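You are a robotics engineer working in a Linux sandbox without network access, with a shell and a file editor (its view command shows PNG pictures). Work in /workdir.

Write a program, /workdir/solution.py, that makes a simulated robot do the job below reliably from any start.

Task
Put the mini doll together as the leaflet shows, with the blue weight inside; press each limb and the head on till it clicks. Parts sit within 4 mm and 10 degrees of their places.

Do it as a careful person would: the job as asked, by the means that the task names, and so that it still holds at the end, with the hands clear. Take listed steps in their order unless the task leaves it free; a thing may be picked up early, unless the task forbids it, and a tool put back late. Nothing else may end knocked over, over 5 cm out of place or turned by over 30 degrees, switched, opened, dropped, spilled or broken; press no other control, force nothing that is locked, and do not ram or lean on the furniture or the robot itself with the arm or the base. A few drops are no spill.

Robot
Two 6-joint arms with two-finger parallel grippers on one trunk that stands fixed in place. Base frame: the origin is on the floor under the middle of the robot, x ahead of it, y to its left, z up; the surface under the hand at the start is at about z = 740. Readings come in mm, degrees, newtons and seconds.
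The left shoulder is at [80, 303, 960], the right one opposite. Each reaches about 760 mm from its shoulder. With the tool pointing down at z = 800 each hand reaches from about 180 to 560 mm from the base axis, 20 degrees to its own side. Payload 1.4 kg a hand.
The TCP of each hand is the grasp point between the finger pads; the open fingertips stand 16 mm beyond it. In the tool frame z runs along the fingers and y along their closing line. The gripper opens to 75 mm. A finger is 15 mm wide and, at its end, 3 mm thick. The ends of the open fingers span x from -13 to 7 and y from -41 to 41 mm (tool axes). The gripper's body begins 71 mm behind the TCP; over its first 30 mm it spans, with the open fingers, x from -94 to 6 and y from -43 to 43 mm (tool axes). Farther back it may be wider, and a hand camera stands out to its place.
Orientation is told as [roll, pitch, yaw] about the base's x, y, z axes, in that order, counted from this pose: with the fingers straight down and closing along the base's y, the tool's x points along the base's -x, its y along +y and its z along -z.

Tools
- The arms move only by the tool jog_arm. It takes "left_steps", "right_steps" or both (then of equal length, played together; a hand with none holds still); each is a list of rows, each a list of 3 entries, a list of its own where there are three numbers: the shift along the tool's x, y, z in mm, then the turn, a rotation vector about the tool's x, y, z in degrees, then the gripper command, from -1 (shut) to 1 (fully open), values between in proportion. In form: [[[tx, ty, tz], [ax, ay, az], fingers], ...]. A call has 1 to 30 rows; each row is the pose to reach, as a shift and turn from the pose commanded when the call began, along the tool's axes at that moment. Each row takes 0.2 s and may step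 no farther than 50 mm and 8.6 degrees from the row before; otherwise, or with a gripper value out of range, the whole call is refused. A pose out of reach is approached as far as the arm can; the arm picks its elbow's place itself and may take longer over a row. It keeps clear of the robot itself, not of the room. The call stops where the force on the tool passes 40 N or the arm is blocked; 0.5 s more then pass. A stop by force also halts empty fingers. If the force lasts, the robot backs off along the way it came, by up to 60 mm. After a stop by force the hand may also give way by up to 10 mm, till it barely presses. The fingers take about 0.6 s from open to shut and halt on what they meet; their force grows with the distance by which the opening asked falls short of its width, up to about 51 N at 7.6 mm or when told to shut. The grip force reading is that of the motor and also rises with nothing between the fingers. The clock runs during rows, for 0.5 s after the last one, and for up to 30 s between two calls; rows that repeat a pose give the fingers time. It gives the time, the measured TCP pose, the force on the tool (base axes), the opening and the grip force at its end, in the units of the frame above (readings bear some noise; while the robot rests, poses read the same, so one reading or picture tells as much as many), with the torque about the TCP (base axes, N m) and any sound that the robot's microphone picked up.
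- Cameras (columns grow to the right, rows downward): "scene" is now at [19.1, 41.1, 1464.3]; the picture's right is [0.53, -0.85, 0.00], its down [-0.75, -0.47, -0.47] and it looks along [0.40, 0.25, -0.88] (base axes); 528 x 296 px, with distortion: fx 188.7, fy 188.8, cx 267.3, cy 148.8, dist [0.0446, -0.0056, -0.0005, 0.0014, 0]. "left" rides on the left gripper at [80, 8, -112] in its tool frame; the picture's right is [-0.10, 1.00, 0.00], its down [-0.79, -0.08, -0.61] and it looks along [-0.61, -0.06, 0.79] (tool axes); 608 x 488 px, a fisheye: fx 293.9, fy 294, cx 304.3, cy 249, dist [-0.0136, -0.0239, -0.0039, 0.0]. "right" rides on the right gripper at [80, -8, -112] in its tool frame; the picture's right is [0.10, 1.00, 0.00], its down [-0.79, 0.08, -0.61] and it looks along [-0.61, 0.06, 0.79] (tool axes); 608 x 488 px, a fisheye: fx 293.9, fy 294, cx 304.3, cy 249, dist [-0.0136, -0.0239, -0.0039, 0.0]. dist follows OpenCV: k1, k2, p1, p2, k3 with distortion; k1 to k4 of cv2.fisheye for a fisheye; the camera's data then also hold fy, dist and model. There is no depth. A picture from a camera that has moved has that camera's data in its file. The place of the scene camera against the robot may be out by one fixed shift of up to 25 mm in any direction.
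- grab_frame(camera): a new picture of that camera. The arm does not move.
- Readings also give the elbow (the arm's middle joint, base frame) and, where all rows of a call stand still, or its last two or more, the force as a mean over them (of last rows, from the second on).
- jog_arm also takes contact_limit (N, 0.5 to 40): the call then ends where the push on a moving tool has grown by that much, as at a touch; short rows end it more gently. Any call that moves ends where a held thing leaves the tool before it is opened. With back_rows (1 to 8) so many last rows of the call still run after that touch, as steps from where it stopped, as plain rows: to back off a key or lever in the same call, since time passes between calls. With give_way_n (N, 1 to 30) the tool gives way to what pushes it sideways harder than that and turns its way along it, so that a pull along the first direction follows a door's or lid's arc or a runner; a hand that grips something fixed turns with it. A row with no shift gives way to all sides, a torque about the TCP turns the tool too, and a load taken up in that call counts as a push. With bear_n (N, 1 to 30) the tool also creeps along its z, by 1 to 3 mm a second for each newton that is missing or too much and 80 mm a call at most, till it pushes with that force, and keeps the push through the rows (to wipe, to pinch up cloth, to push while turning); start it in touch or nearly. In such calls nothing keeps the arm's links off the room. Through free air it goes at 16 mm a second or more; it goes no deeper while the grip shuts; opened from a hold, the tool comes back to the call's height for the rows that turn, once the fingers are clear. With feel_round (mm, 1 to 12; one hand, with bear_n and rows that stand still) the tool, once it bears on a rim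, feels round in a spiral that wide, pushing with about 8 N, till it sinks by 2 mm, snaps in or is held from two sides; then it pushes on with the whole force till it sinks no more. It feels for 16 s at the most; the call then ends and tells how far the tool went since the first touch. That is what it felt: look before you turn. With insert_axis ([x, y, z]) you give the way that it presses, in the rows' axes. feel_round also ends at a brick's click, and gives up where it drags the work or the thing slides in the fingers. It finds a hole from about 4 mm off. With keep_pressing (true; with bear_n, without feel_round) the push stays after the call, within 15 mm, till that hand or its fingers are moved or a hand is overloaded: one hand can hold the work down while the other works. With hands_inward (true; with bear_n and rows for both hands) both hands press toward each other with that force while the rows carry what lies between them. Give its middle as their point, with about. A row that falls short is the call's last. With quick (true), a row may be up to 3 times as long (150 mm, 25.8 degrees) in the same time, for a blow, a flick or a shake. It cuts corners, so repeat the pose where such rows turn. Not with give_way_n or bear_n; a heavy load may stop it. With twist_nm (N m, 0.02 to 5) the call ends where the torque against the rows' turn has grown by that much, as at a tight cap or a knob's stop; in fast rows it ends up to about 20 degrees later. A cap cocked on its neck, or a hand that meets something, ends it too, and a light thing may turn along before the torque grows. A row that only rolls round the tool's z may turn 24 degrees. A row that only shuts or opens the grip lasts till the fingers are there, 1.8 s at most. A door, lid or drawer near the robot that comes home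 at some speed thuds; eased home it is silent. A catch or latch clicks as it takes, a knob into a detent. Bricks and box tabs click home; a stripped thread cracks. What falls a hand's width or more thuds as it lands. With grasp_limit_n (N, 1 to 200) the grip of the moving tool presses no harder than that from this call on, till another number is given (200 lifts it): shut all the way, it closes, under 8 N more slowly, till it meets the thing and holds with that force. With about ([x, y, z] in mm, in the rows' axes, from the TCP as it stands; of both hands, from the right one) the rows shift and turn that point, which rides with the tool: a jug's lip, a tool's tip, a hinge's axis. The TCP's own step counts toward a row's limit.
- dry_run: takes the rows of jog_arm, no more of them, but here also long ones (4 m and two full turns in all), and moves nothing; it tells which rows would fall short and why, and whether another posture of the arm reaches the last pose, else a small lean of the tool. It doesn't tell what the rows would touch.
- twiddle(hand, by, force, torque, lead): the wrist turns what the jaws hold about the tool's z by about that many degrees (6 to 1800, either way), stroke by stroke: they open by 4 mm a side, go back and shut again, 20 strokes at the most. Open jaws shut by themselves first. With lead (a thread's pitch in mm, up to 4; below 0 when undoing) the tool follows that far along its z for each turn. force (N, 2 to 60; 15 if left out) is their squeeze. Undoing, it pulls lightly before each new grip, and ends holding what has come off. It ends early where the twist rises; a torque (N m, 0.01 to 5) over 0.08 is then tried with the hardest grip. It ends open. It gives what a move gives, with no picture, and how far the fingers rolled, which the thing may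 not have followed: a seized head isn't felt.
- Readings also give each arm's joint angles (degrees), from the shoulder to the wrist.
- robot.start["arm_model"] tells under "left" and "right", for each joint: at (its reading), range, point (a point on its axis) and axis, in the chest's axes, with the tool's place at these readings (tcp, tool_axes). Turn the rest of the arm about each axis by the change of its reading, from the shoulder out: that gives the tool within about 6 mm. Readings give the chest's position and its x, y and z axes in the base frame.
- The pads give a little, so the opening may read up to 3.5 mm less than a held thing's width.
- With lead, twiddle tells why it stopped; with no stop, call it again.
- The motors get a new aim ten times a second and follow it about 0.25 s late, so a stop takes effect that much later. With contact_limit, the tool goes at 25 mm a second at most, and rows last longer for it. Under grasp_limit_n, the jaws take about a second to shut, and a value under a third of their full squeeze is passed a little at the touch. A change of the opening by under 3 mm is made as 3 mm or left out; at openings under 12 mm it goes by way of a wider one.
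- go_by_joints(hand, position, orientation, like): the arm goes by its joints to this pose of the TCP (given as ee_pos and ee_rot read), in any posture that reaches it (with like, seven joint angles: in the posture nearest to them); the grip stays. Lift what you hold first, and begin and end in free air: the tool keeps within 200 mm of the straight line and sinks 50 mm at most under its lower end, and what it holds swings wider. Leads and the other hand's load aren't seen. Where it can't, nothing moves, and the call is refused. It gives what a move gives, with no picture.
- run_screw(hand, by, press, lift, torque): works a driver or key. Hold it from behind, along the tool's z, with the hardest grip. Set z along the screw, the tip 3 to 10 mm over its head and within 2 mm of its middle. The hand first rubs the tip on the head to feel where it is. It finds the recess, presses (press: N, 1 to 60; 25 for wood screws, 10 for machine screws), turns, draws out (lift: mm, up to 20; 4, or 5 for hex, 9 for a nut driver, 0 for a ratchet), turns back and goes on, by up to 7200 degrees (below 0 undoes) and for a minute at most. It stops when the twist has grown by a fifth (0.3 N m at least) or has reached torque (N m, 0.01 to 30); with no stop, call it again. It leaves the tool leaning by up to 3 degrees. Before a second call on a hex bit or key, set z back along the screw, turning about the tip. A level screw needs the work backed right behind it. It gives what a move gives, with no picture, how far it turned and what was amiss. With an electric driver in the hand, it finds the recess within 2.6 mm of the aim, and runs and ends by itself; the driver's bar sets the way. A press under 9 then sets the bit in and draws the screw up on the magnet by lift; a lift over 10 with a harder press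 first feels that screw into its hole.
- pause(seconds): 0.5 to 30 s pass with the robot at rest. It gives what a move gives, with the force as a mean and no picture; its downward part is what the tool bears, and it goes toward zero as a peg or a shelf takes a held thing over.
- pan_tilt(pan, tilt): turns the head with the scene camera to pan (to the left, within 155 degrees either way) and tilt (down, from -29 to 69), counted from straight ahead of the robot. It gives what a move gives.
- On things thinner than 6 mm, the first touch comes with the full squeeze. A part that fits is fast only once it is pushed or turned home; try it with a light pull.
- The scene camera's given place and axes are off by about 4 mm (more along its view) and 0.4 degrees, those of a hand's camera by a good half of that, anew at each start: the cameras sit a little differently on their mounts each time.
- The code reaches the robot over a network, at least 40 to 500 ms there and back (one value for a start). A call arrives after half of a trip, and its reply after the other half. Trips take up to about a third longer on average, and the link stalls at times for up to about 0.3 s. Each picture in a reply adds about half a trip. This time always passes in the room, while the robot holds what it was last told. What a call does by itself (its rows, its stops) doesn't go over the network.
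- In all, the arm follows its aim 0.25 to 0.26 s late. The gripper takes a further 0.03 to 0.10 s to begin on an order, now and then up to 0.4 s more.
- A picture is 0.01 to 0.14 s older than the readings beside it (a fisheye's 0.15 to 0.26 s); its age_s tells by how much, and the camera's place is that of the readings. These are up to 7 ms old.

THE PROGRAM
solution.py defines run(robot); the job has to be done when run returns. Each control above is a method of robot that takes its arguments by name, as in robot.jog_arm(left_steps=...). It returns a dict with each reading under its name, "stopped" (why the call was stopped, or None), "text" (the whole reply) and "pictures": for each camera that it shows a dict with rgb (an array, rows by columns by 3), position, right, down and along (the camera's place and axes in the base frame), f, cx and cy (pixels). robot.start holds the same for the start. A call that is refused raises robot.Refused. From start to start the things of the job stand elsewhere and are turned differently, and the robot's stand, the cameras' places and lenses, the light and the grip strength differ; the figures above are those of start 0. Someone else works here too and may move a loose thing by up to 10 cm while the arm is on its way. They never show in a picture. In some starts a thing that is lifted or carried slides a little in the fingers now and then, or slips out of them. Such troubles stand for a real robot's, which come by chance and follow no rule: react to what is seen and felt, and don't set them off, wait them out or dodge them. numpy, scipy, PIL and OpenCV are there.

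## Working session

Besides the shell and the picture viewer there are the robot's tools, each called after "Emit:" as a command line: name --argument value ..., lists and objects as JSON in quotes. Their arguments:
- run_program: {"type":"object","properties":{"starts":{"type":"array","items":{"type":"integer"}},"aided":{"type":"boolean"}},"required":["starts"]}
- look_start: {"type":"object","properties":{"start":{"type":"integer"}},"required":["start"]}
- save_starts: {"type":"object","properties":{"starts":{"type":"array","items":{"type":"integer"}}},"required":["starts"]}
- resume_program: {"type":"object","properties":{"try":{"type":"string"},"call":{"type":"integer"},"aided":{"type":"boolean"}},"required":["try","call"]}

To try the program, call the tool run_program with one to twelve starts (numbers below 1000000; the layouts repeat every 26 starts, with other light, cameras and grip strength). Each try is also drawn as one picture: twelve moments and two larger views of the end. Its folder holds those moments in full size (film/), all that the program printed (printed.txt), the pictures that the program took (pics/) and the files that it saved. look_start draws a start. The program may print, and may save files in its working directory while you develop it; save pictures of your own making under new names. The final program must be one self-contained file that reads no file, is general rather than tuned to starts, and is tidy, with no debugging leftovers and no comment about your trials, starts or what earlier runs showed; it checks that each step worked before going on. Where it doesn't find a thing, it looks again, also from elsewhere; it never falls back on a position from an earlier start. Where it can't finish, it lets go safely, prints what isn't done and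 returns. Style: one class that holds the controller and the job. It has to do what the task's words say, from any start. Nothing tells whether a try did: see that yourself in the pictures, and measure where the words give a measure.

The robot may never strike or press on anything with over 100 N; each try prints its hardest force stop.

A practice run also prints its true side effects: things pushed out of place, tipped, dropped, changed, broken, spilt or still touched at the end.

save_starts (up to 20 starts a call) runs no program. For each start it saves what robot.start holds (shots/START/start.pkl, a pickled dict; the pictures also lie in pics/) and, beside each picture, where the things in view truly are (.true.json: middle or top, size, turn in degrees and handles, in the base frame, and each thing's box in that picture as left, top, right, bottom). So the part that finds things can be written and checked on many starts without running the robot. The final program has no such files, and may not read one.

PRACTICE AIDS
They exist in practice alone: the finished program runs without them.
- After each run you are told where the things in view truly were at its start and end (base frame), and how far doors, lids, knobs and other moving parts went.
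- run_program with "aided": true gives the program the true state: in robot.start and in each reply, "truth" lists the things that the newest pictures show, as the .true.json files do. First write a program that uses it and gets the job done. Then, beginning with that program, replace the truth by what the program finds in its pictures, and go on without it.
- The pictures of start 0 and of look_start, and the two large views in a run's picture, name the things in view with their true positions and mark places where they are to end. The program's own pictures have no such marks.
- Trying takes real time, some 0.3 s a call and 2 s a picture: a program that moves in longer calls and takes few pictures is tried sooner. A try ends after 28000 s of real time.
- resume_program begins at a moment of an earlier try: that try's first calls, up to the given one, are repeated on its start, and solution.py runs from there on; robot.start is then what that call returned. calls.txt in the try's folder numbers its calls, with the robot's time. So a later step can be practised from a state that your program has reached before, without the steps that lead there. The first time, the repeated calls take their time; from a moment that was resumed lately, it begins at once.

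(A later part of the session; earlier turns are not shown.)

```bash
cd /workdir; cat src/a_geometry.py src/d_plan.py
```

```text
"""Puts the mini doll together: weight, legs, arms, head and soother.

Millimetres, degrees and newtons throughout. A pose is a 4 x 4 matrix, a twist
is a shift followed by a rotation vector.
"""
from types import SimpleNamespace

import cv2
import numpy as np
from scipy import ndimage
from scipy.interpolate import PchipInterpolator
from scipy.spatial import ConvexHull

RAD = np.pi / 180
TABLE = 740.0
UP = np.array([0.0, 0.0, 1.0])


class Record(SimpleNamespace):
    """Plain data that equals only itself."""
    __eq__, __ne__, __hash__ = object.__eq__, object.__ne__, object.__hash__


# ------------------------------------------------------------------ geometry

def norm(v):
    return np.linalg.norm(v, axis=-1)


def unit(v):
    return np.asarray(v, float) / (norm(v)[..., None] + 1e-12)


def wrap(angle):
    return (angle + 180) % 360 - 180


def azimuth(v):
    return np.arctan2(v[..., 1], v[..., 0]) / RAD


def turn(axis, angle):
    """Pose(s) of a rotation about the x (0), y (1) or z (2) axis."""
    angle = np.asarray(angle, float) * RAD
    i, j = (axis + 1) % 3, (axis + 2) % 3
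    m = np.zeros(angle.shape + (4, 4))
    m[..., axis, axis] = m[..., 3, 3] = 1
    m[..., i, i] = m[..., j, j] = np.cos(angle)
    m[..., j, i] = np.sin(angle)
    m[..., i, j] = -np.sin(angle)
    return m


def shift(*p):
    """Pose(s) of a shift, given as one vector or as x, y, z."""
    p = np.asarray(p[0], float) if len(p) == 1 else np.stack(np.broadcast_arrays(*p), -1)
    m = np.zeros(p.shape[:-1] + (4, 4)) + np.eye(4)
    m[..., :3, 3] = p
    return m


def raised(m, height):
    return shift(0, 0, height) @ m


def inverse(m):
    return np.linalg.inv(m)


def apply(m, p):
    return np.asarray(p, float) @ np.swapaxes(m[..., :3, :3], -1, -2) + (
        m[..., None, :3, 3] if np.ndim(p) > 1 else m[..., :3, 3])


def moved_balls(m, balls):
    """Balls, as rows of x, y, z and radius, at the pose(s) m."""
    centres = apply(m, balls[..., :3])
    return np.concatenate([centres, np.broadcast_to(balls[..., 3:], centres.shape[:-1] + (1,))], -1)


def pose_of(twist):
    m = shift(twist[:3])
    m[:3, :3] = cv2.Rodrigues(np.asarray(twist[3:], float) * RAD)[0]
    return m


def twist_of(m):
    return np.r_[m[:3, 3], cv2.Rodrigues(m[:3, :3].copy())[0].ravel() / RAD]


def about(centre, twist):
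    """Pose that shifts a point and turns about it."""
    return shift(centre) @ pose_of(twist) @ shift(-np.asarray(centre))


def twist_about(centre, m):
    return twist_of(shift(-np.asarray(centre)) @ m @ shift(centre))


def adjoint(m):
    """Takes twists from the frame m to the frame in which m is given."""
    a = np.zeros((6, 6))
    a[:3, :3] = a[3:, 3:] = m[:3, :3]
    a[:3, 3:] = np.cross(m[:3, 3], m[:3, :3].T).T * RAD
    return a


def between(a, b, n):
    """n poses on the straight way from a to b, ending at b."""
    step = twist_of(inverse(a) @ b)
    return np.array([a @ pose_of(step * k / n) for k in range(1, n + 1)])


# ------------------------------------------------------------------ the arms

SIDE = {"left": 1, "right": -1}
OTHER = {"left": "right", "right": "left"}
DOWN = np.diag([-1.0, 1.0, -1.0, 1.0])
JOINT_LOW = np.array([-148, -88, 18, -88, 2, -118.0])
JOINT_HIGH = np.array([173, 118, 175, 88, 178, 118.0])
STIFFNESS = np.array([80, 80, 80, 10, 10, 10.0]) * RAD     # N m per degree
DEAD_BAND = np.array([0.25, 0.5, 0.45, 0.35, 0.42, 0.33])     # lag of a joint by friction
WRIST_TO_TCP = np.array([44, 0, 166.3])
OPEN = 75.0
FINGERS, HAND = 44, 69                                     # so many balls cover the fingers, and the whole hand
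STAND = np.array([[-300, -428, 800], [165, 428, 872.0]])   # the plate that carries the arms


def tool_pose(point, tilt, heading):
    """Fingers down, tilted towards the heading, closing level across it."""
    return shift(point) @ turn(2, heading) @ turn(1, -np.asarray(tilt)) @ DOWN


def links(hand, q):
    """Frames of the six joints and of the tool."""
    s, q = SIDE[hand], np.moveaxis(np.asarray(q, float), -1, 0)
    frames = [shift(60, 300 * s, 960) @ turn(2, -s * q[0])]
    for step in (shift(20, 0, 0) @ turn(1, q[1]), shift(0, 0, 264) @ turn(1, q[2] - 90),
                 shift(245, 0, 60) @ turn(1, q[3] - 90),
                 shift(0, 0, -74) @ turn(0, s * (q[4] - 90)), turn(2, s * q[5]),
                 DOWN @ shift(WRIST_TO_TCP)):
        frames.append(frames[-1] @ step)
    return frames


def forward(hand, q):
    return links(hand, q)[-1]


def joint_twists(hand, q):
    """Twist about the base's origin of a degree of each joint, as columns."""
    s = SIDE[hand]
    frames = links(hand, q)
    axes = np.array([f[:3, i] * sign for f, i, sign in
                     zip(frames, (2, 1, 1, 1, 0, 2), (-s, 1, 1, 1, s, s))])
    points = np.array([f[:3, 3] for f in frames[:6]])
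    return np.hstack([np.cross(points, axes) * RAD, axes]).T


def backward(hand, tool):
    """Joint angles for the tool pose(s); out of reach, the elbow comes out below its limit."""
    s = SIDE[hand]
    wrist = apply(tool, -WRIST_TO_TCP) - [60, 300 * s, 960]
    swing = azimuth(wrist)
    r = turn(2, -swing) @ tool @ DOWN
    pitch = np.arctan2(r[..., 0, 2], r[..., 2, 2])
    x = np.hypot(wrist[..., 0], wrist[..., 1]) + 74 * np.sin(pitch) - 20
    z = wrist[..., 2] + 74 * np.cos(pitch)
    upper, lower = 264, np.hypot(245, 60)
    bend = np.arccos(np.clip((x * x + z * z - upper ** 2 - lower ** 2) / (2 * upper * lower), -1, 1))
    q2 = (np.arctan2(x, z) - np.arctan2(lower * np.sin(bend), upper + lower * np.cos(bend))) / RAD
    q3 = (bend + np.arctan2(60, 245)) / RAD
    return np.stack([-s * swing, q2, q3, wrap(pitch / RAD - q2 - q3 + 180),
                     90 - s * np.arcsin(np.clip(r[..., 1, 2], -1, 1)) / RAD,
                     s * np.arctan2(r[..., 1, 0], r[..., 1, 1]) / RAD], -1)


def joint_margin(q):
    return np.minimum(q - JOINT_LOW, JOINT_HIGH - q).min(-1)


def hand_balls(opening):
    """Balls (x, y, z, radius) in the tool frame that cover the hand; the fingers come first."""
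    finger = [(4, 1.5, 12.5, 3.6), (3, 2, 7, 4.2), (-2, 2, 7, 4.2), (2.5, 2.5, 0, 4.8), (-6, 2.5, 0, 5.5),
              (2, 3, -9, 5.5), (-6, 3, -9, 6), (-14, 3, -9, 6), (1, 4.5, -20, 7), (-11, 4.5, -20, 7.5),
              (-22, 4, -20, 7), (-1, 7, -33, 9), (-17, 7, -33, 10), (-33, 6, -33, 9), (-3, 11, -50, 12),
              (-24, 11, -50, 13), (-46, 9, -48, 11), (-66, 9, -56, 10), (-86, 9, -62, 10),
              (-4, 11, -65, 11), (-26, 11, -65, 12), (-48, 11, -65, 12)]
    balls = [(x, s * (y + opening / 2), z, r) for s in (1, -1) for x, y, z, r in finger]
    balls += [(x, y, -80, 16) for x in (-8, -32, -56, -80) for y in (-32, -11, 11, 32)]
    balls += [(-44, 0, z, 33) for z in (-105, -135, -165)] + [(-85, 0, -103, 24)]
    balls += [(83, 0, -116, 22), (58, 0, -122, 11), (38, 0, -124, 11), (16, 0, -126, 12), (-4, 0, -128, 12)]
    return np.array(balls, float)


def arm_balls(hand, q):
    """Balls that cover the upper arm and the forearm."""
    joints = np.stack([frame[..., :3, 3] for frame in links(hand, q)[1:5]], -2)
    blend = np.array([np.interp(np.r_[0:2.01:0.25, 3], range(4), row) for row in np.eye(4)]).T
    centres = blend @ joints
    return np.concatenate([centres, np.full(centres.shape[:-1] + (1,), 42.0)], -1)


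def hand_hulls(opening):
    """Planes of the convex pieces of the hand that can hide things, in the tool frame."""
    pieces = [[(x, y, z) for x in (-94, 8) for y in (-50, 50) for z in (-57, -95)],
              [(x, y, z) for x in (-80, -12) for y in (-32, 32) for z in (-95, -230)],
              [(x, y, z) for x in (-20, 72) for y in (-10, 10) for z in (-115, -135)]]
    edge = [(8.5, 17.5, 4), (-2, 17.5, 4), (8.5, -10, 9), (8.5, -57, 25), (-68, -57, 22)]
    for s in (1, -1):
        pieces.append([(x, s * (opening / 2 + y), z) for x, z, thick in edge for y in (-1, thick)])
    return [ConvexHull(p).equations for p in pieces]


# ------------------------------------------------------ room, grasps and jobs

MAP_CORNER, MAP_CELL = np.array([-100.0, -900.0]), 10.0
MAP = np.dstack([np.moveaxis(np.indices((120, 180)), 0, 2) * MAP_CELL + MAP_CORNER, np.full((120, 180), TABLE)])
TALL = TABLE + 275      # whatever stands on the table and is no part is taken to reach so high


def map_room(shots, balls):
    """From pictures with their cameras' poses: distances to the edge of the bare table and to tall things."""
    votes = np.zeros((2,) + MAP.shape[:2])
    for camera, view in shots:
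        points, things = apply(inverse(camera), MAP), moved_balls(inverse(camera), balls)
        uv = project(view, points)
        hidden = (norm(things[:, :3]) ** 2 - (unit(points) @ things[:, :3].T) ** 2 < (things[:, 3] + 10) ** 2).any(-1)
        hidden |= (box_gap(camera[:3, 3] + (MAP - camera[:3, 3]) * (1 - 110 / (camera[2, 3] - TABLE)), STAND) < 20)
        weight = in_picture(view, uv, 4) * ~hidden * (1 - sample(view.dark, uv)) * (400 / norm(points)) ** 3
        votes += weight * (np.array([sample(view.ground, uv), sample(view.green, uv)]) - 0.5)
    under = (norm(MAP[..., None, :2] - balls[:, :2]) < balls[:, 3] + 25).any(-1)
    flat, bare = (ndimage.binary_closing((v > 0.02) | under, iterations=2) for v in votes)
    flat = ndimage.binary_opening(flat, iterations=2)
    top = np.zeros(flat.shape, np.uint8)
    if flat.any():
        cv2.fillConvexPoly(top, cv2.convexHull(np.argwhere(flat)[:, ::-1].astype(np.int32)), 1)
    tall = ndimage.binary_opening((top > 0) & ~flat & (votes[0] < 0), iterations=4)
    tall = ndimage.binary_dilation(tall, iterations=8, mask=~flat)
    tall[-1, -1] = True
    return Record(edge=ndimage.distance_transform_edt(bare) * MAP_CELL - 5, flat=flat,
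                  tall=ndimage.distance_transform_edt(~tall) * MAP_CELL - 5)


def on_map(field, points):
    index = np.moveaxis((points[..., :2] - MAP_CORNER) / MAP_CELL, -1, 0)
    return ndimage.map_coordinates(field, index.reshape(2, -1), order=1, mode="nearest").reshape(index.shape[1:])


def box_gap(points, box):
    return norm(np.maximum(np.maximum(box[0] - points, points - box[1]), 0))


def ball_gaps(balls, others, from_above=False):
    """Least gap between each set of balls and each of the others; from above, also on the way down."""
    balls, others = balls.astype(np.float32), others.astype(np.float32)
    x, y, z = (balls[..., k, None] - others[:, k] for k in range(3))
    z = np.maximum(z, 0) if from_above else z
    return (np.sqrt(x * x + y * y + z * z) - balls[..., 3:]).min(-2) - others[:, 3]


TILTS = np.r_[-32:41:8, 44:65:4, 72]
# For each kind: the opening, the point of the tool that takes it, how near the fingertips may come to
# the table, and lines through it that can be pinched (point, direction, whether it can be pressed on so).
HOLDS = {
    "torso": (OPEN, (-2, 0, 0), 3, [((0, 0, z), (0, 0, 1), True) for z in (44, 52, 60)]),
    "head": (OPEN, (0, 0, 6), 3, [((1, 0, 38), (0, 0, 1), True)]),
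    "weight": (48, (1, 0, 9), 3, [((0, 0, 73), (0, 0, 1), True), ((0, 0, 42), (0, 0, 1), False)]),
    "soother": (32, (2, 0, 10), 4.5, [((0, 0, 10), (0, 0, 1), True)]),
    "leg": (50, (1, 0, 9), 3, [((44, 0, -2.4), (1, 0, 0), True), ((51, 0, -3.2), (1, 0, 0), True),
                               ((18, 0, 0), (1, 0, 0), False), ((63, 0, -4.5), (1, 0, 0), False)]),
    **{name + " arm": (42, (1, 0, 9), 3, [((x, 0, 0), (1, 0, 0), True) for x in (12, 15)] + [
        ((x, -y * s, 0.8), (0.2, -0.98 * s, 0), False) for x, y in ((33, 20), (36, 36))]) for name, s in SIDE.items()}}


def grasps_of(kind, model, lying):
    """Tool poses, in its own frame, that take a part which lies so on the table; their costs; which are firm.

    For the sake of reach there are also makeshift grasps, askew or with the very tips.
    """
    opening, pinch, floor, lines = HOLDS[kind]
    tools, cost, firm = [], [], []
    for point, direction, is_firm in lines:
        direction = lying[:3, :3] @ direction
        if abs(direction[2]) < 0.7 and kind != "head":
            headings, skews = azimuth(direction) + np.array([0, 180]), (0, -15, 15)
        elif kind in ROUND + ("head",):
            headings, skews = azimuth(lying[:3, 0]) + np.arange(0, 360, 15), (0,)
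        else:
            headings, skews = azimuth(lying[:3, 1 if kind == "torso" else 2]) + np.array([0, 180]), (0, -12, 12, 90)
        for skew in skews:
            for tips in (0, 3.5):
                makeshift = (abs(skew) > 12) + (tips > 0)
                tilts = np.repeat(TILTS[TILTS > (30 if tips else -90)], len(headings))
                tools.append(tool_pose(apply(lying, point) + 0.5 * tips * UP, tilts, np.resize(headings + skew, len(tilts)))
                             @ shift(-np.array(pinch) - tips * UP))
                cost.append(0.3 * ((tilts - 24) / 40) ** 2 + 0.4 * makeshift + 0.15 * (not is_firm))
                firm.append(np.full(len(tilts), is_firm and not makeshift))
    tools, balls = np.concatenate(tools), hand_balls(opening)
    heights = apply(tools, balls[:, :3])[..., 2] - balls[:, 3] - TABLE
    lift = np.maximum(floor - heights[:, :FINGERS].min(1), 0)
    tools = inverse(lying) @ raised(tools, lift)
    free = (heights[:, FINGERS:].min(1) + lift > 4.5) & (ball_gaps(moved_balls(tools, balls), model.balls).min(1) > 1.5)
    return Record(tools=tools[free], cost=np.concatenate(cost)[free], firm=np.concatenate(firm)[free])


def tilt_of(tools):
    """How far the fingers lean from straight down; above 0 where the camera is underneath."""
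    return np.arctan2(-tools[..., 2, 0], -tools[..., 2, 2]) / RAD


SPINS = turn(2, np.arange(0, 360, 15))
NECK = 95.3
RUN_UP = 24
MOUTH = shift(35.6, 0, 17.9) @ turn(1, 90)
ON_NECK = shift(0, 0, 88.0)


def lane_of(job, tools):
    """Tool poses at the seat and, where the part comes from the side, at the start of its way in."""
    return shift(np.outer([0] if job.out[2] else [0, job.entry + RUN_UP], job.out))[:, None] @ tools


def list_jobs():
    """The leaflet's steps. Seats are in the torso's frame, and out is the way by which a part leaves its seat.

    Samples are typical tool poses and holds those of the hand that steadies the torso; tilts are the
    least and the best for the hand that brings the part.
    """
    def above(z):
        return tool_pose((0, 0, z), np.array([[8], [32]]), np.arange(0, 360, 60)).reshape(-1, 4, 4)

    def limb(kind, seat, side, rank, point, tilts):
        holds = tool_pose(np.array([(0, 0, z) for z in (44, 52, 60)])[:, None, None], np.array([[56], [62]]),
                          side * np.array([79, 85, 90, 96])).reshape(-1, 4, 4) @ shift(2, 0, -5)
        return Record(kind=kind, rank=rank, seats=seat[None], out=seat[:3, 0], entry=7.1, tilts=tilts, holds=holds,
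                      samples=seat @ tool_pose(point, np.array([44, 48]), 180))

    jobs = [Record(kind="weight", rank=0, seats=raised(SPINS, 24), out=UP, entry=NECK - 24, tilts=(-20, 16), holds=None,
                   samples=above(125))]
    jobs += [limb("leg", HIP[s], s, 1, (53, 0, 5.5), (42, 56)) for s in (1, -1)]
    jobs += [limb(name + " arm", SHOULDER[s], s, 2, (20, 0, 7), (42, 50)) for name, s in SIDE.items()]
    jobs += [Record(kind="head", rank=3, seats=ON_NECK[None], out=UP, entry=7.3, tilts=(-20, 16), holds=None,
                    samples=above(135)),
             Record(kind="soother", rank=4, seats=ON_NECK @ MOUTH @ SPINS, out=np.array([1.0, 0, 0]), entry=0,
                    tilts=(-90, 60), holds=None, samples=tool_pose((52, 0, 114), 66, np.array([160, 180, 200])))]
    return jobs
```

```bash
cd /workdir; cat src/b_models.py src/c_vision.py
```

```text
# ------------------------------------------------------- shapes of the parts
# The torso, head, weight and soother stand on their origin, with x to the doll's
# front. A limb has its origin in the mouth of its socket, x away from the torso.

SKIN, WHITE, HAIR, BLUE, TEAL, HOLE = range(1, 7)
VOXEL = 0.7


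def smooth(rows, n):
    k = np.arange(len(rows))
    return PchipInterpolator(k, np.asarray(rows, float))(np.linspace(0, k[-1], n * k[-1] + 1))


def loft(centres, u, v, n):
    """Closed grid of points through rings with these centres and half axes."""
    a = np.arange(n)[:, None] * 2 * np.pi / n
    grid = centres[:, None] + (1 + (np.pi / n) ** 2 / 3) * (np.cos(a) * u[:, None] + np.sin(a) * v[:, None])
    ends = [centres[i] + (grid[i] - centres[i]) * 0.01 for i in (0, -1)]
    return np.concatenate([ends[0][None], grid, ends[1][None]])


def lathe(rows, n):
    """Rings about z from rows of z, half x[, half y[, centre x]]."""
    rows = np.asarray(rows, float).T
    zero = 0 * rows[0]
    return loft(np.c_[rows[3] if len(rows) > 3 else zero, zero, rows[0]],
                np.c_[rows[1], zero, zero], np.c_[zero, rows[min(2, len(rows) - 1)], zero], n)


def egg(centre, radii, n=20):
    a = np.linspace(0.12, np.pi - 0.12, n // 2 + 1)
    return lathe(np.c_[-np.cos(a), np.sin(a)], n) * radii + centre


def stud(seat, radius):
    """A flat boss with its white peg."""
    rows = [(-10, radius), (-5, radius), (-2.5, radius), (-0.6, radius), (0, radius - 0.6),
            (0, 4.62), (2.4, 4.6), (4.8, 4.6), (7.1, 3.3)]
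    return apply(seat @ turn(1, 90), lathe(rows, 28)), [SKIN] * 6 + [WHITE] * 4


HIP = {s: shift(24.55, 15.8 * s, 14.8) @ turn(2, 22.25 * s) for s in (1, -1)}
SHOULDER = {s: shift(2.94, 28.15 * s, 67.9) @ turn(2, 76.64 * s) for s in (1, -1)}


def torso_shape():
    nappy = smooth([(2, 22.83, 25.82), (9.9, 24.13, 27.95), (17.9, 24.79, 28.53),
                    (26.8, 25.75, 29.13), (35.68, 24.98, 28.96)], 3)
    chest = smooth([(35.98, 24.73, 28.31), (44.7, 24.11, 28.04), (55.6, 23.45, 27.19),
                    (66.5, 22.52, 26.55), (74.5, 21.98, 24.87), (80.4, 21.29, 22.99),
                    (85.4, 18.1, 18.48), (88.4, 16.29, 16.03)], 3)
    neck = [(91.4, 13.73, 13.73), (94.3, 13.73, 13.73), (95.3, 12.22, 12.22), (95.3, 11.13, 11.13)]
    body = lathe(np.vstack([nappy, chest, neck]), 72)
    colours = [WHITE] * (len(nappy) + 1) + [SKIN] * (len(chest) + 3) + [HOLE]
    return ([(body, colours)] + [stud(seat, 12.24) for seat in HIP.values()]
            + [stud(seat, 10.26) for seat in SHOULDER.values()])


def leg_shape():
    rows = smooth([(0, 13.50, 13.62, 0), (6.90, 13.74, 13.82, 0), (14.71, 13.92, 13.83, -0.11),
                   (23.56, 13.63, 13.64, -0.14), (32.41, 12.20, 12.36, -0.80), (41.27, 11.16, 11.18, -2.11),
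                   (49.19, 10.59, 10.64, -3), (57, 9.27, 9.35, -3.87), (64.91, 8.02, 8.02, -4.92),
                   (72.84, 7.09, 7.32, -5.84)], 4)
    shank = apply(turn(1, 90) @ turn(2, 180), lathe(np.vstack([(0, 4.80, 4.80, 0), rows]), 40))
    return [(shank, [HOLE] + [SKIN] * (len(rows) + 1)),
            (egg((74.51, 0, 3.28), (6.06, 8.77, 16.96), 56), SKIN),
            (egg((75.12, 0, 15.89), (2.97, 8.42, 3.89), 28), SKIN)]


def arm_shape(side):
    rows = smooth([(0, 0, 0, 10.65, 10.68, 0), (7.25, 0, 0, 10.73, 10.82, 0),
                   (14.49, -0.09, 0.04, 10.97, 10.87, 2), (21.74, 0.67, 0.07, 10.52, 10.46, 12),
                   (29.2, 3.01, 0.11, 10.12, 9.94, 40), (29.61, 6.16, 0.24, 9.83, 9.68, 68),
                   (32.79, 18.63, 0.59, 8.42, 8.25, 78), (35.37, 27.95, 0.86, 7.46, 7.16, 80),
                   (36.46, 36.23, 1.29, 6.94, 6.67, 80), (36.36, 41.49, 1.44, 7.05, 8.04, 80)], 4)
    rows = np.vstack([(0, 0, 0, 4.8, 4.8, 0), rows])
    bend, zero = rows[:, 5] * RAD, 0 * rows[:, 0]
    limb = loft(rows[:, :3], np.c_[-np.sin(bend), np.cos(bend), zero] * rows[:, 3:4],
                np.c_[zero, zero, rows[:, 4]], 36)
    pieces = [(limb, [HOLE] + [SKIN] * len(rows)),
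              (egg((36.41, 41.98, 1.39), (7.03, 8.98, 7.89)), SKIN),
              (egg((36.15, 48.15, 1.68), (5.22, 2.28, 9.05)), SKIN),
              (egg((31.09, 44.75, 2.11), (3.77, 2.57, 5.21)), SKIN)]
    return [(grid * [1, -side, 1], colour) for grid, colour in pieces]


def head_shape():
    ball = egg((0, 0, 0), (1, 1, 1), 72)
    x, y, z = np.moveaxis(ball, 2, 0)
    bulge = -0.16 * x * z - 0.55 * z * (1 - z * z) - 0.08 * x * y * y + 0.6 * z * y * y
    skull = ball * ((29.93, 27.18, 30.61) + bulge[..., None]) + (1.12, 0, 36.43)
    pieces = [(lathe(np.c_[[0, 4, 8, 12, 17], np.linspace(17.72, 18.6, 5)], 48), SKIN), (skull, HAIR),
              (egg((9.14, 0, 22.37), (20.44, 22.37, 20.6), 48), SKIN),
              (egg((17.79, 0, 10.72), (6.76, 8.56, 8.96), 24), SKIN),
              (egg((28.52, 0, 27.36), (5.27, 4.53, 3.39), 16), SKIN),
              (egg((32.08, 0, 17.85), (2.96, 4.81, 2.63), 16), SKIN)]
    for s in (1, -1):
        pieces += [(egg((16.36, 10.66 * s, 21.24), (11.3, 10.26, 11.69), 24), SKIN),
                   (egg((0, 27 * s, 29.83), (4.78, 3.17, 7.06), 24), SKIN)]
    return pieces


def weight_shape():
    return [(lathe([(0, 9.4)] + [(z, 10.35) for z in np.linspace(1, 79.9, 21)] + [(80.9, 9.4)], 36), BLUE)]


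def soother_shape():
    return [(lathe([(0, 10), (1.8, 10.16), (3.4, 6.8), (4.8, 4.55), (9.7, 4.3), (14.5, 4.1)], 32), TEAL)]


def mesh_edges(grid, colours):
    """Per edge: middle, the normals and colours of its two faces, length, way across it."""
    beside = np.roll(grid, -1, 1)
    normal = unit(np.cross(beside[1:] - grid[:-1], grid[1:] - beside[:-1]))
    centre = (grid[1:] + grid[:-1] + beside[1:] + beside[:-1]) / 4
    normal *= np.sign(((centre - centre.mean((0, 1))) * normal).sum())
    along = [(grid[1:] + grid[:-1]) / 2, np.roll(normal, 1, 1), normal, colours, colours,
             norm(grid[1:] - grid[:-1]), centre - np.roll(centre, 1, 1)]
    around = [(grid + beside)[1:-1] / 2, normal[:-1], normal[1:], colours[:-1], colours[1:],
              norm(beside - grid)[1:-1], centre[1:] - centre[:-1]]
    return [np.concatenate([x.reshape(-1, *x.shape[2:]) for x in pair]) for pair in zip(along, around)]


def fill_voxels(model, grid, colours):
    points, labels = [], []
    closed = np.concatenate([grid, grid[:, :1]], 1)
    for a, b, colour in zip(closed, closed[1:], colours[:, 0]):
        band = np.linspace(a, b, int(norm(b - a).max() / VOXEL * 2) + 2)
        steps = int(norm(np.diff(band, axis=1)).max() / VOXEL * 2) + 2
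        points.append(np.linspace(band[:, :-1], band[:, 1:], steps).reshape(-1, 3))
        labels.append(np.full(len(points[-1]), colour))
    index = ((np.concatenate(points) - model.corner) / VOXEL).astype(int)
    low, high = index.min(0) - 1, index.max(0) + 2
    piece = np.zeros(high - low, np.uint8)
    piece[tuple((index - low).T)] = np.concatenate(labels)
    piece[ndimage.binary_fill_holes(piece > 0) & (piece == 0)] = np.bincount(colours.ravel()).argmax()
    room = model.voxels[tuple(map(slice, low, high))]
    room[room == 0] = piece[room == 0]


def build_model(pieces, balls):
    """Edges for the outline, voxels for what a part hides, balls for keeping clear of it."""
    pieces = [(grid, np.broadcast_to(np.reshape(colour, (-1, 1)), (len(grid) - 1, grid.shape[1])))
              for grid, colour in pieces]
    columns = [np.concatenate(c) for c in zip(*[mesh_edges(*piece) for piece in pieces])]
    model = Record(**dict(zip(("point", "normal1", "normal2", "colour1", "colour2", "length", "across"), columns)))
    low, high = model.point.min(0), model.point.max(0)
    model.middle, model.corner = (low + high) / 2, low - 3
    model.radius = norm(model.point - model.middle).max() + 1
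    model.voxels = np.zeros(np.ceil((high - low + 6) / VOXEL).astype(int), np.uint8)
    for piece in pieces:
        fill_voxels(model, *piece)
    model.balls = np.array(balls, float)
    solid = model.voxels > 0
    shell = np.random.default_rng(0).permutation(np.argwhere(solid & ~ndimage.binary_erosion(solid)))[:3500]
    model.cloud, model.cloud_colour = model.corner + VOXEL * (shell + 0.5), model.voxels[tuple(shell.T)]
    model.cloud_normal = -unit(np.stack(np.gradient(ndimage.gaussian_filter(solid * 1.0, 1.5)), -1)[tuple(shell.T)])
    model.hull = model.point[ConvexHull(model.point).vertices]
    model.colour = {BLUE: BLUE, TEAL: TEAL}.get(model.colour1[0], SKIN)
    return model


def build_models():
    pegs = [(*apply(seat, (2, 0, 0)), 6) for seat in (*HIP.values(), *SHOULDER.values())]
    models = {
        "torso": build_model(torso_shape(), [(0, y, z, r) for y in (-4, 4) for z, r in
                                             ((14, 25), (30, 26), (50, 24), (68, 22))] + [(0, 0, 85, 16)] + pegs),
        "leg": build_model(leg_shape(), [(6, 0, 0, 14), (21, 0, 0, 14), (36, 0, -1, 12), (49, 0, -3, 11),
                                         (61, 0, -4, 9), (73, 0, -4, 9), (74, 0, 11, 9)]),
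        "head": build_model(head_shape(), [(1, 0, 36, 31), (0, 0, 8, 19), (16, 0, 20, 19)]),
        "weight": build_model(weight_shape(), [(0, 0, z, 11.5) for z in np.linspace(7, 74, 6)]),
        "soother": build_model(soother_shape(), [(0, 0, 2, 10), (0, 0, 10, 5)])}
    head = models["head"]
    head.cloud_colour[head.cloud @ [-0.62, 0, 0.78] < 24] = SKIN
    for name, s in SIDE.items():
        models[name + " arm"] = build_model(arm_shape(s), [
            (5, 0, 0, 11), (16, 0, 0, 11), (28, -3 * s, 0, 10.5), (32, -16 * s, 0, 9),
            (35, -29 * s, 1, 8), (36, -42 * s, 1, 9)])
    return models


ROUND = ("weight", "soother")
REST = {"torso": np.eye(4), "head": np.eye(4), "weight": np.eye(4), "soother": np.eye(4), "leg": shift(0, 0, 13.6),
        **{name + " arm": shift(0, 0, 12.4) @ turn(1, 3.5) @ turn(0, 3.4 * s) for name, s in SIDE.items()}}


def ways_to_lie(kind, model, any_way):
    """Poses on a floor at z = 0, turned all round: as the part usually lies, or in any way."""
    if not any_way:
        return turn(2, np.arange(0, 360, 360 if kind in ROUND else 10)) @ REST[kind]
    if kind in ROUND:
        tilted = turn(1, [0, 60, 90, 120, 180])
    elif kind[-3:] in ("leg", "arm"):
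        tilted = turn(0, np.arange(0, 360, 30))
    else:
        tilted = np.array([turn(1, tilt) @ turn(2, spin) for tilt in (0, 45, 90, 135, 180)
                           for spin in range(0, 360, 30 if tilt % 180 else 360)])
    tilted = shift(0, 0, -apply(tilted, model.hull)[..., 2].min(1)) @ tilted
    return (turn(2, np.arange(0, 360, 15))[:, None] @ tilted).reshape(-1, 4, 4)


# -------------------------------------------------------------------- vision

FOCAL = 294.0      # misfits are counted in pixels of a hand camera
GRID = 56          # a patch is compared with a part on so many cells squared
CELLS = np.stack(np.divmod(np.arange(GRID * GRID), GRID), 1)


def soft(x):
    return 1 / (1 + np.exp(-np.clip(x, -30, 30)))


def table_colour(rgb):
    """Median colour of the green table top, or None where too little of it shows."""
    small = cv2.blur(rgb, (5, 5))[::3, ::3].astype(float)
    green = (small[..., 1] > 1.05 * small[..., [0, 2]].max(2)) & (small[..., 1] > 50)
    if green.sum() < 500:
        return None
    return np.median(small[green] / small[green][:, 1:2], 0) * np.median(small[green][:, 1])


def camera_pose(picture):
    z = unit(picture["along"])
    x = unit(np.cross(picture["down"], z))
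    pose = shift(picture["position"])
    pose[:3, :3] = np.c_[x, np.cross(z, x), z]
    return pose


def make_view(picture, table):
    """Lens data and, for each colour of the parts, how much each pixel looks like it."""
    view = Record(focal=np.array([picture["f"], picture["fy"]]), centre=np.array([picture["cx"], picture["cy"]]),
                  lens=[*picture["dist"][3::-1], 1], rgb=picture["rgb"])
    image = (picture["rgb"] * (np.array([0.84, 1, 0.84]) * table[1] / table)).astype(np.float32)
    r, g, b = cv2.split(image)
    view.tone = cv2.merge([0.12 * (r + g + b), r - g, 0.5 * (g - b)])
    r, g, b = cv2.split(cv2.GaussianBlur(image, (0, 0), 0.7))
    red, blue = np.log((r + 4) / (g + 4)), np.log((b + 4) / (g + 4))
    light = (r + g + b) / np.float32(2.68 * table[1])
    skin = np.maximum(soft((red - 0.27) / 0.04) * soft((-blue - 0.14) / 0.05),
                      soft((red - 0.1) / 0.05) * soft((1 - light) / 0.1) * soft((-blue - 0.05) / 0.05))
    grey = soft((0.2 - red) / 0.04) * soft((red + 0.095) / 0.02) * soft((blue + 0.28) / 0.05)
    view.like = {
        SKIN: skin, HAIR: skin,
        WHITE: grey * soft((light - 0.45) / 0.08) * soft((0.12 - blue) / 0.04),
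        BLUE: soft((blue - 0.03) / 0.035) * soft((-red - 0.14) / 0.04),
        TEAL: soft((-red - 0.3) / 0.035) * soft((blue + 0.2) / 0.04) * soft((0.1 - blue) / 0.04),
        HOLE: np.clip(0.3 - 0.9 * np.log(light + 0.02), 0, 3) * soft((red - 0.1) / 0.05)}
    view.green = (soft((-red - 0.06) / 0.025) * soft((-blue - 0.04) / 0.03) * soft((red + 0.36) / 0.03)
                  * soft((light - 0.13) / 0.03))
    view.ground = np.maximum(view.green, soft((red - 0.05) / 0.015) * soft((blue - 0.01) / 0.02))
    shade = np.log(image[..., 0] + 10)
    view.rough = np.minimum(np.abs(shade - cv2.medianBlur(shade, 3)), 0.08)
    view.dark = grey * soft((0.62 - light) / 0.06)
    view.black = grey * soft((0.42 - light) / 0.05)
    return view


def project(view, p):
    """Pixels of points in the camera frame."""
    r = norm(p[..., :2])[..., None] + 1e-9
    t = np.arctan2(r, p[..., 2:])
    return view.centre + view.focal * p[..., :2] / r * np.where(t < 1.45, t * np.polyval(view.lens, t * t), 9)


def rays_of(view, uv):
    """Unit rays in the camera frame through these pixels."""
    xy = (uv - view.centre) / view.focal
    t = r = norm(xy)[..., None] + 1e-9
    for _ in range(6):
        t = r / np.polyval(view.lens, t * t)
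    return np.concatenate([xy / r * np.sin(t), np.cos(t)], -1)


def in_picture(view, uv, border=1):
    inside = ((uv > border) & (uv < np.array(view.green.shape[::-1]) - 1 - border)).all(-1)
    return inside & (norm(uv - view.centre) < 301 - border)


def sample(image, uv):
    if uv.ndim == 2:
        return sample(image, uv[:, None])[:, 0]
    uv = uv.astype(np.float32)
    return cv2.remap(image, uv[..., 0], uv[..., 1], cv2.INTER_LINEAR)


def cast_on_model(model, pose, rays):
    """Distance and colour of what the camera's rays first hit of a part."""
    eye, rays = inverse(pose)[:3, 3], rays @ pose[:3, :3]
    distance, colour = np.full(len(rays), np.inf), np.zeros(len(rays), np.uint8)
    middle = rays @ (model.middle - eye)
    near = np.flatnonzero(norm(model.middle - eye) ** 2 - middle ** 2 < model.radius ** 2)
    if len(near):
        t = middle[near, None] + np.arange(-model.radius, model.radius, 1.2)
        index = ((eye - model.corner + t[..., None] * rays[near, None]) / VOXEL).astype(int)
        index = np.clip(index, 0, np.array(model.voxels.shape) - 1)
        hits = model.voxels[index[..., 0], index[..., 1], index[..., 2]] * (t > 0)
        first = np.arange(len(near)), (hits > 0).argmax(1)
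        colour[near] = hits[first]
        distance[near] = np.where(hits[first] > 0, t[first], np.inf)
    return distance, colour


def cast_on_hulls(hulls, rays):
    """Distance at which the camera's rays first enter one of these convex bodies."""
    distance = np.full(len(rays), np.inf)
    for planes in hulls:
        slope = rays @ planes[:, :3].T + 1e-12
        t = -planes[:, 3] / slope
        enter, leave = np.where(slope < 0, t, -np.inf).max(1), np.where(slope > 0, t, np.inf).min(1)
        distance = np.where((enter < leave) & (enter > 0), np.minimum(distance, enter), distance)
    return distance


def doubled(point, outward, length, colour):
    """Which outline points have another edge just outside them, closer than the voxels can tell."""
    sight, depth = unit(point), norm(point)[:, None]
    out, along = (depth * way @ sight.T for way in (outward, np.cross(outward, sight)))
    return ((out > 0.15) & (out < 1.6) & (np.abs(along) < 0.6 * length) & (outward @ outward.T > 0.8)
            & (colour[:, None] == colour)).any(1)


def outline(view, model, pose, around):
    """The points of a part's outline and markings that should show at this pose."""
    sight = model.point - inverse(pose)[:3, 3]
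    facing1, facing2 = (sight * model.normal1).sum(1), (sight * model.normal2).sum(1)
    marking = (model.colour1 != model.colour2) & (facing1 < 0) & (facing2 < 0)
    k = np.flatnonzero(((facing1 * facing2 < 0) | marking) & (model.length > 0.15))
    facing1, facing2, marking, sight = facing1[k], facing2[k], marking[k], unit(sight[k])
    colour1, colour2, across = model.colour1[k], model.colour2[k], model.across[k]

    tangent = unit(np.cross(across, model.normal1[k] + model.normal2[k]))
    sideways = np.cross(tangent, sight)
    sideways *= np.sign((sideways * across).sum(1) * np.where((colour1 == WHITE) | (colour2 == HOLE), -1, 1))[:, None]
    outward = np.abs(facing2)[:, None] * model.normal1[k] + np.abs(facing1)[:, None] * model.normal2[k]
    outward = unit(np.where(marking[:, None], sideways, outward))
    hole = (colour1 == HOLE) | (colour2 == HOLE)
    colour = np.where(marking, np.where(hole, HOLE, SKIN), np.where(facing1 < 0, colour1, colour2))
    length = model.length[k] * np.abs((tangent * np.cross(outward, sight)).sum(1))

    point, outward = apply(pose, model.point[k]), outward @ pose[:3, :3].T
    depth, rays = norm(point), unit(point + 1.3 * outward)
    distance, behind = np.full(len(k), np.inf), np.zeros(len(k), int)
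    for other, place in [(model, pose)] + around.parts + [(m, pose @ p) for m, p in around.riders]:
        d, c = cast_on_model(other, place, rays)
        behind, distance = np.where(d < distance, c, behind), np.minimum(distance, d)
    alike = (behind == colour) | (np.isin(behind, (SKIN, HAIR, HOLE)) & np.isin(colour, (SKIN, HAIR)))
    swap = (colour == WHITE) & (behind == SKIN)
    colour, behind = np.where(swap, SKIN, colour), np.where(swap, WHITE, behind)
    outward[swap] *= -1
    frontal = -np.maximum(facing1, facing2) / depth > 0.25
    shows = np.where(marking, (distance > depth - 5) & ((behind == WHITE) | hole) & frontal,
                     (distance > depth - 1.5) & ~alike)
    shows &= (cast_on_hulls(around.hulls, rays) > depth) & in_picture(view, project(view, point), 6)
    shows[shows] = ~doubled(point[shows], outward[shows], length[shows], colour[shows])
    by_hand = cast_on_hulls([planes - [0, 0, 0, 5] for planes in around.hulls], rays[shows]) < depth[shows] + 8
    return Record(local=model.point[k][shows], point=point[shows], outward=outward[shows], colour=colour[shows],
                  behind=behind[shows], length=np.minimum(length * FOCAL / depth, 4)[shows], by_hand=by_hand)


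def find_edges(view, line, reach):
    """Seeks the edge within so many pixels of each outline point; notes its plane and how sure it is."""
    sight = unit(line.point)
    steps = np.arange(-reach - 5, reach + 5.01, 0.5)
    uv = project(view, sight[:, None] + steps[:, None] * line.outward[:, None] / FOCAL)
    like = np.zeros(uv.shape[:2], np.float32)
    for colour in np.unique(line.colour):
        like[line.colour == colour] = sample(view.like[colour], uv[line.colour == colour])
    tone, inside = sample(view.tone, uv), in_picture(view, uv)
    rows, j = np.arange(len(sight)), np.arange(8, len(steps) - 8)

    def mean(values, first, last):
        return sum(values[:, j + t] for t in range(first, last + 1)) / (last - first + 1)

    change = mean(tone, -4, -2) - mean(tone, 2, 4)
    within = mean(like, -6, -3)
    score = np.maximum(np.clip(within - mean(like, 3, 6), 0, 1) * norm(change) / (norm(change) + 10),
                       np.clip(within, 0, 1) * 0.5 * soft((norm(change) - 9) / 2)) * inside[:, j - 8] * inside[:, j + 8]
    best = (score * np.exp(-0.5 * (steps[j] / (reach + 1)) ** 2)).argmax(1)
    slope = np.einsum("ijk,ik->ij", tone[:, :-2] - tone[:, 2:], unit(change[rows, best]))
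    window = j[best, None] + np.arange(-3, 4)
    window = window[rows, slope[rows[:, None], window - 1].argmax(1), None] + np.arange(-3, 4)
    slope = slope[rows[:, None], window - 1]
    slope = np.clip(slope - 0.4 * slope.max(1, keepdims=True), 0, None) + 1e-9
    line.offset = (slope * steps[window]).sum(1) / slope.sum(1)
    line.plane = line.outward - line.offset[:, None] / FOCAL * sight
    finger = np.where((line.behind == WHITE)[:, None], sample(view.black, uv), sample(view.dark, uv))
    line.clear = 1 - line.by_hand * mean(finger, 3, 8)[rows, best]
    line.sure = np.clip((score[rows, best] * line.clear - 0.15) / 0.3, 0, 1)


def fit_part(view, model, expected, spread, around, start=None, reaches=(8, 5, 3, 2, 2)):
    """Pose in the camera frame at which a part's outline lies on the picture's edges.

    Twists are taken about the part's middle. Besides the pose, the result holds what
    the picture alone says there (information, gradient) and the share that matches.
    """
    pose = expected if start is None else start
    prior = np.linalg.inv(spread)
    anchor = apply(expected, model.middle)
    for reach in reaches:
        line = outline(view, model, pose, around)
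        if len(line.point) < 8:
            return Record(pose=pose, match=0.0, shown=0.0, matched=0.0, oddness=0.0)
        find_edges(view, line, reach)
        scale = max(0.4, reach / 4)
        for power in (1, 1.5, 1.5, None):
            point, middle = apply(pose, line.local), apply(pose, model.middle)
            slope = FOCAL / norm(point)[:, None] * line.plane
            misfit = (slope * point).sum(1)
            slope = np.c_[slope, np.cross(point - middle, slope) * RAD]
            weight = line.sure * line.length / (1 + (misfit / scale) ** 2) ** (power or 1.5)
            weight /= 6 * scale ** 2 * (1 + (150 / norm(point)) ** 2)
            information, gradient = slope.T @ (slope * weight[:, None]), slope.T @ (weight * misfit)
            away = twist_about(anchor, pose @ inverse(expected))
            if power:
                pose = about(middle, -np.linalg.solve(information + prior, gradient + prior @ away)) @ pose
    shown = (line.length * np.maximum(line.clear, 0.3)).sum()
    matched = (line.sure * line.length * np.exp(-misfit ** 2 / (2 + (120 / norm(point)) ** 2))).sum()
    return Record(pose=pose, information=information, gradient=gradient, shown=shown, matched=matched,
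                  match=matched / (shown + 1e-9), oddness=away @ prior @ away)


def patches(view, colour, taken):
    """The free patches of a colour that the table mostly surrounds, each sampled on a grid about its centre."""
    labels = ndimage.label((view.like[colour] > 0.5) & ~taken)[0]
    whites = ndimage.label(ndimage.binary_opening((view.like[WHITE] > 0.5) & ~taken, np.ones((3, 3))))[0]
    for k in np.flatnonzero(np.bincount(labels.ravel())[1:] > (200 if colour == SKIN else 50)) + 1:
        own = labels == k
        away, size = cv2.distanceTransform((~own).astype(np.uint8), cv2.DIST_L2, 3), np.sqrt(own.sum())
        if view.ground[(away > 2) & (away < 6)].mean() < 0.4:
            continue
        white = np.isin(whites, np.setdiff1d(whites[away < 0.3 * size], whites[away > 0.8 * size]))
        own |= np.isin(labels, np.setdiff1d(labels[ndimage.binary_dilation(white, iterations=2)],
                                            labels[away > 0.8 * size]))
        own = ndimage.binary_fill_holes(own | white) & ~white
        patch = Record(cell=size / 16, centre=np.argwhere(own).mean(0)[::-1])
        uv = patch.centre + patch.cell * (CELLS + 0.5 - GRID / 2)
        own, white, patch.rough = (sample(cv2.GaussianBlur(x.astype(np.float32), (0, 0), 0.5 * patch.cell), uv)
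                                   for x in (own, white, view.rough))
        cover = np.minimum(3, 1 / (own + white + 1e-6))
        patch.own, patch.white, patch.inner = own * cover, white * cover, own > 0.98
        yield patch


def likeness(view, model, poses, patch):
    """How well the part at these poses looks like the patch, and how far in pixels it is off centre."""
    points = apply(poses, model.cloud)
    index = np.clip((project(view, points) - patch.centre) / patch.cell + GRID / 2, 0, GRID - 1).astype(int)
    facing = (points * (model.cloud_normal @ np.swapaxes(poses[:, :3, :3], 1, 2))).sum(2) < 0
    index = (index[..., 0] * GRID + index[..., 1]) * facing
    order, rows = np.argsort(-norm(points), 1), np.arange(len(poses))[:, None]
    drawn = np.zeros((len(poses), GRID * GRID), np.uint8)
    drawn[rows, index[rows, order]] = model.cloud_colour[order]
    drawn[:, 0] = 0
    white = drawn == WHITE
    own = (drawn > 0) & ~white
    both = (drawn > 0) @ (patch.own + patch.white) + own @ patch.own + white @ patch.white
    score = both / ((drawn > 0).sum(1) + patch.own.sum() + patch.white.sum())
    if patch.inner.sum() > 20:
        rough, hair = patch.rough[patch.inner], drawn[:, patch.inner] == HAIR
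        score += 0.04 * unit(hair - hair.mean(1, keepdims=True)) @ unit(rough - rough.mean())
    return score, patch.cell * (patch.own @ CELLS / patch.own.sum() - own @ CELLS / (own.sum(1)[:, None] + 1e-9))


def guess_poses(view, camera, model, ways, patch):
    """Poses in the camera frame at which a part that lies on the table in these ways covers the patch."""
    middles, uv = apply(ways, model.middle), np.tile(patch.centre, (len(ways), 1))
    for _ in range(2):
        rays = rays_of(view, uv) @ camera[:3, :3].T
        reach = (TABLE + middles[:, 2:] - camera[2, 3]) / np.minimum(rays[:, 2:], -0.1)
        poses = inverse(camera) @ shift(camera[:3, 3] + reach * rays - middles) @ ways
        score, miss = likeness(view, model, poses, patch)
        uv = uv + miss
    return poses, score


def identify(view, camera, model, ways, patch, around, tries):
    """The best fit of a part to the patch, if it lies in one of these ways."""
    poses, scores = guess_poses(view, camera, model, ways, patch)
    best = Record(merit=0.0)
    for _ in range(tries):
        k = scores.argmax()
        if scores[k] < 0.72:
            break
        middle, up = apply(poses[k], model.middle), camera[2, :3]
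        spread = np.diag([3.0] * 3 + [4.0] * 3) ** 2
        spread[:3, :3] += 0.06 ** 2 * np.outer(middle, middle)
        spread[3:, 3:] += 10 ** 2 * np.outer(up, up)
        fit = fit_part(view, model, poses[k], spread, around, reaches=(6, 4, 3, 2))
        fit.likeness = likeness(view, model, fit.pose[None], patch)[0][0]
        fit.merit = fit.likeness + 0.4 * (fit.match - 1) - 0.004 * fit.oddness
        best = fit if fit.merit > best.merit else best
        scores[(poses[:, :3, :3] * poses[k, :3, :3]).sum((1, 2)) > 2.7] = 0
    return best
```

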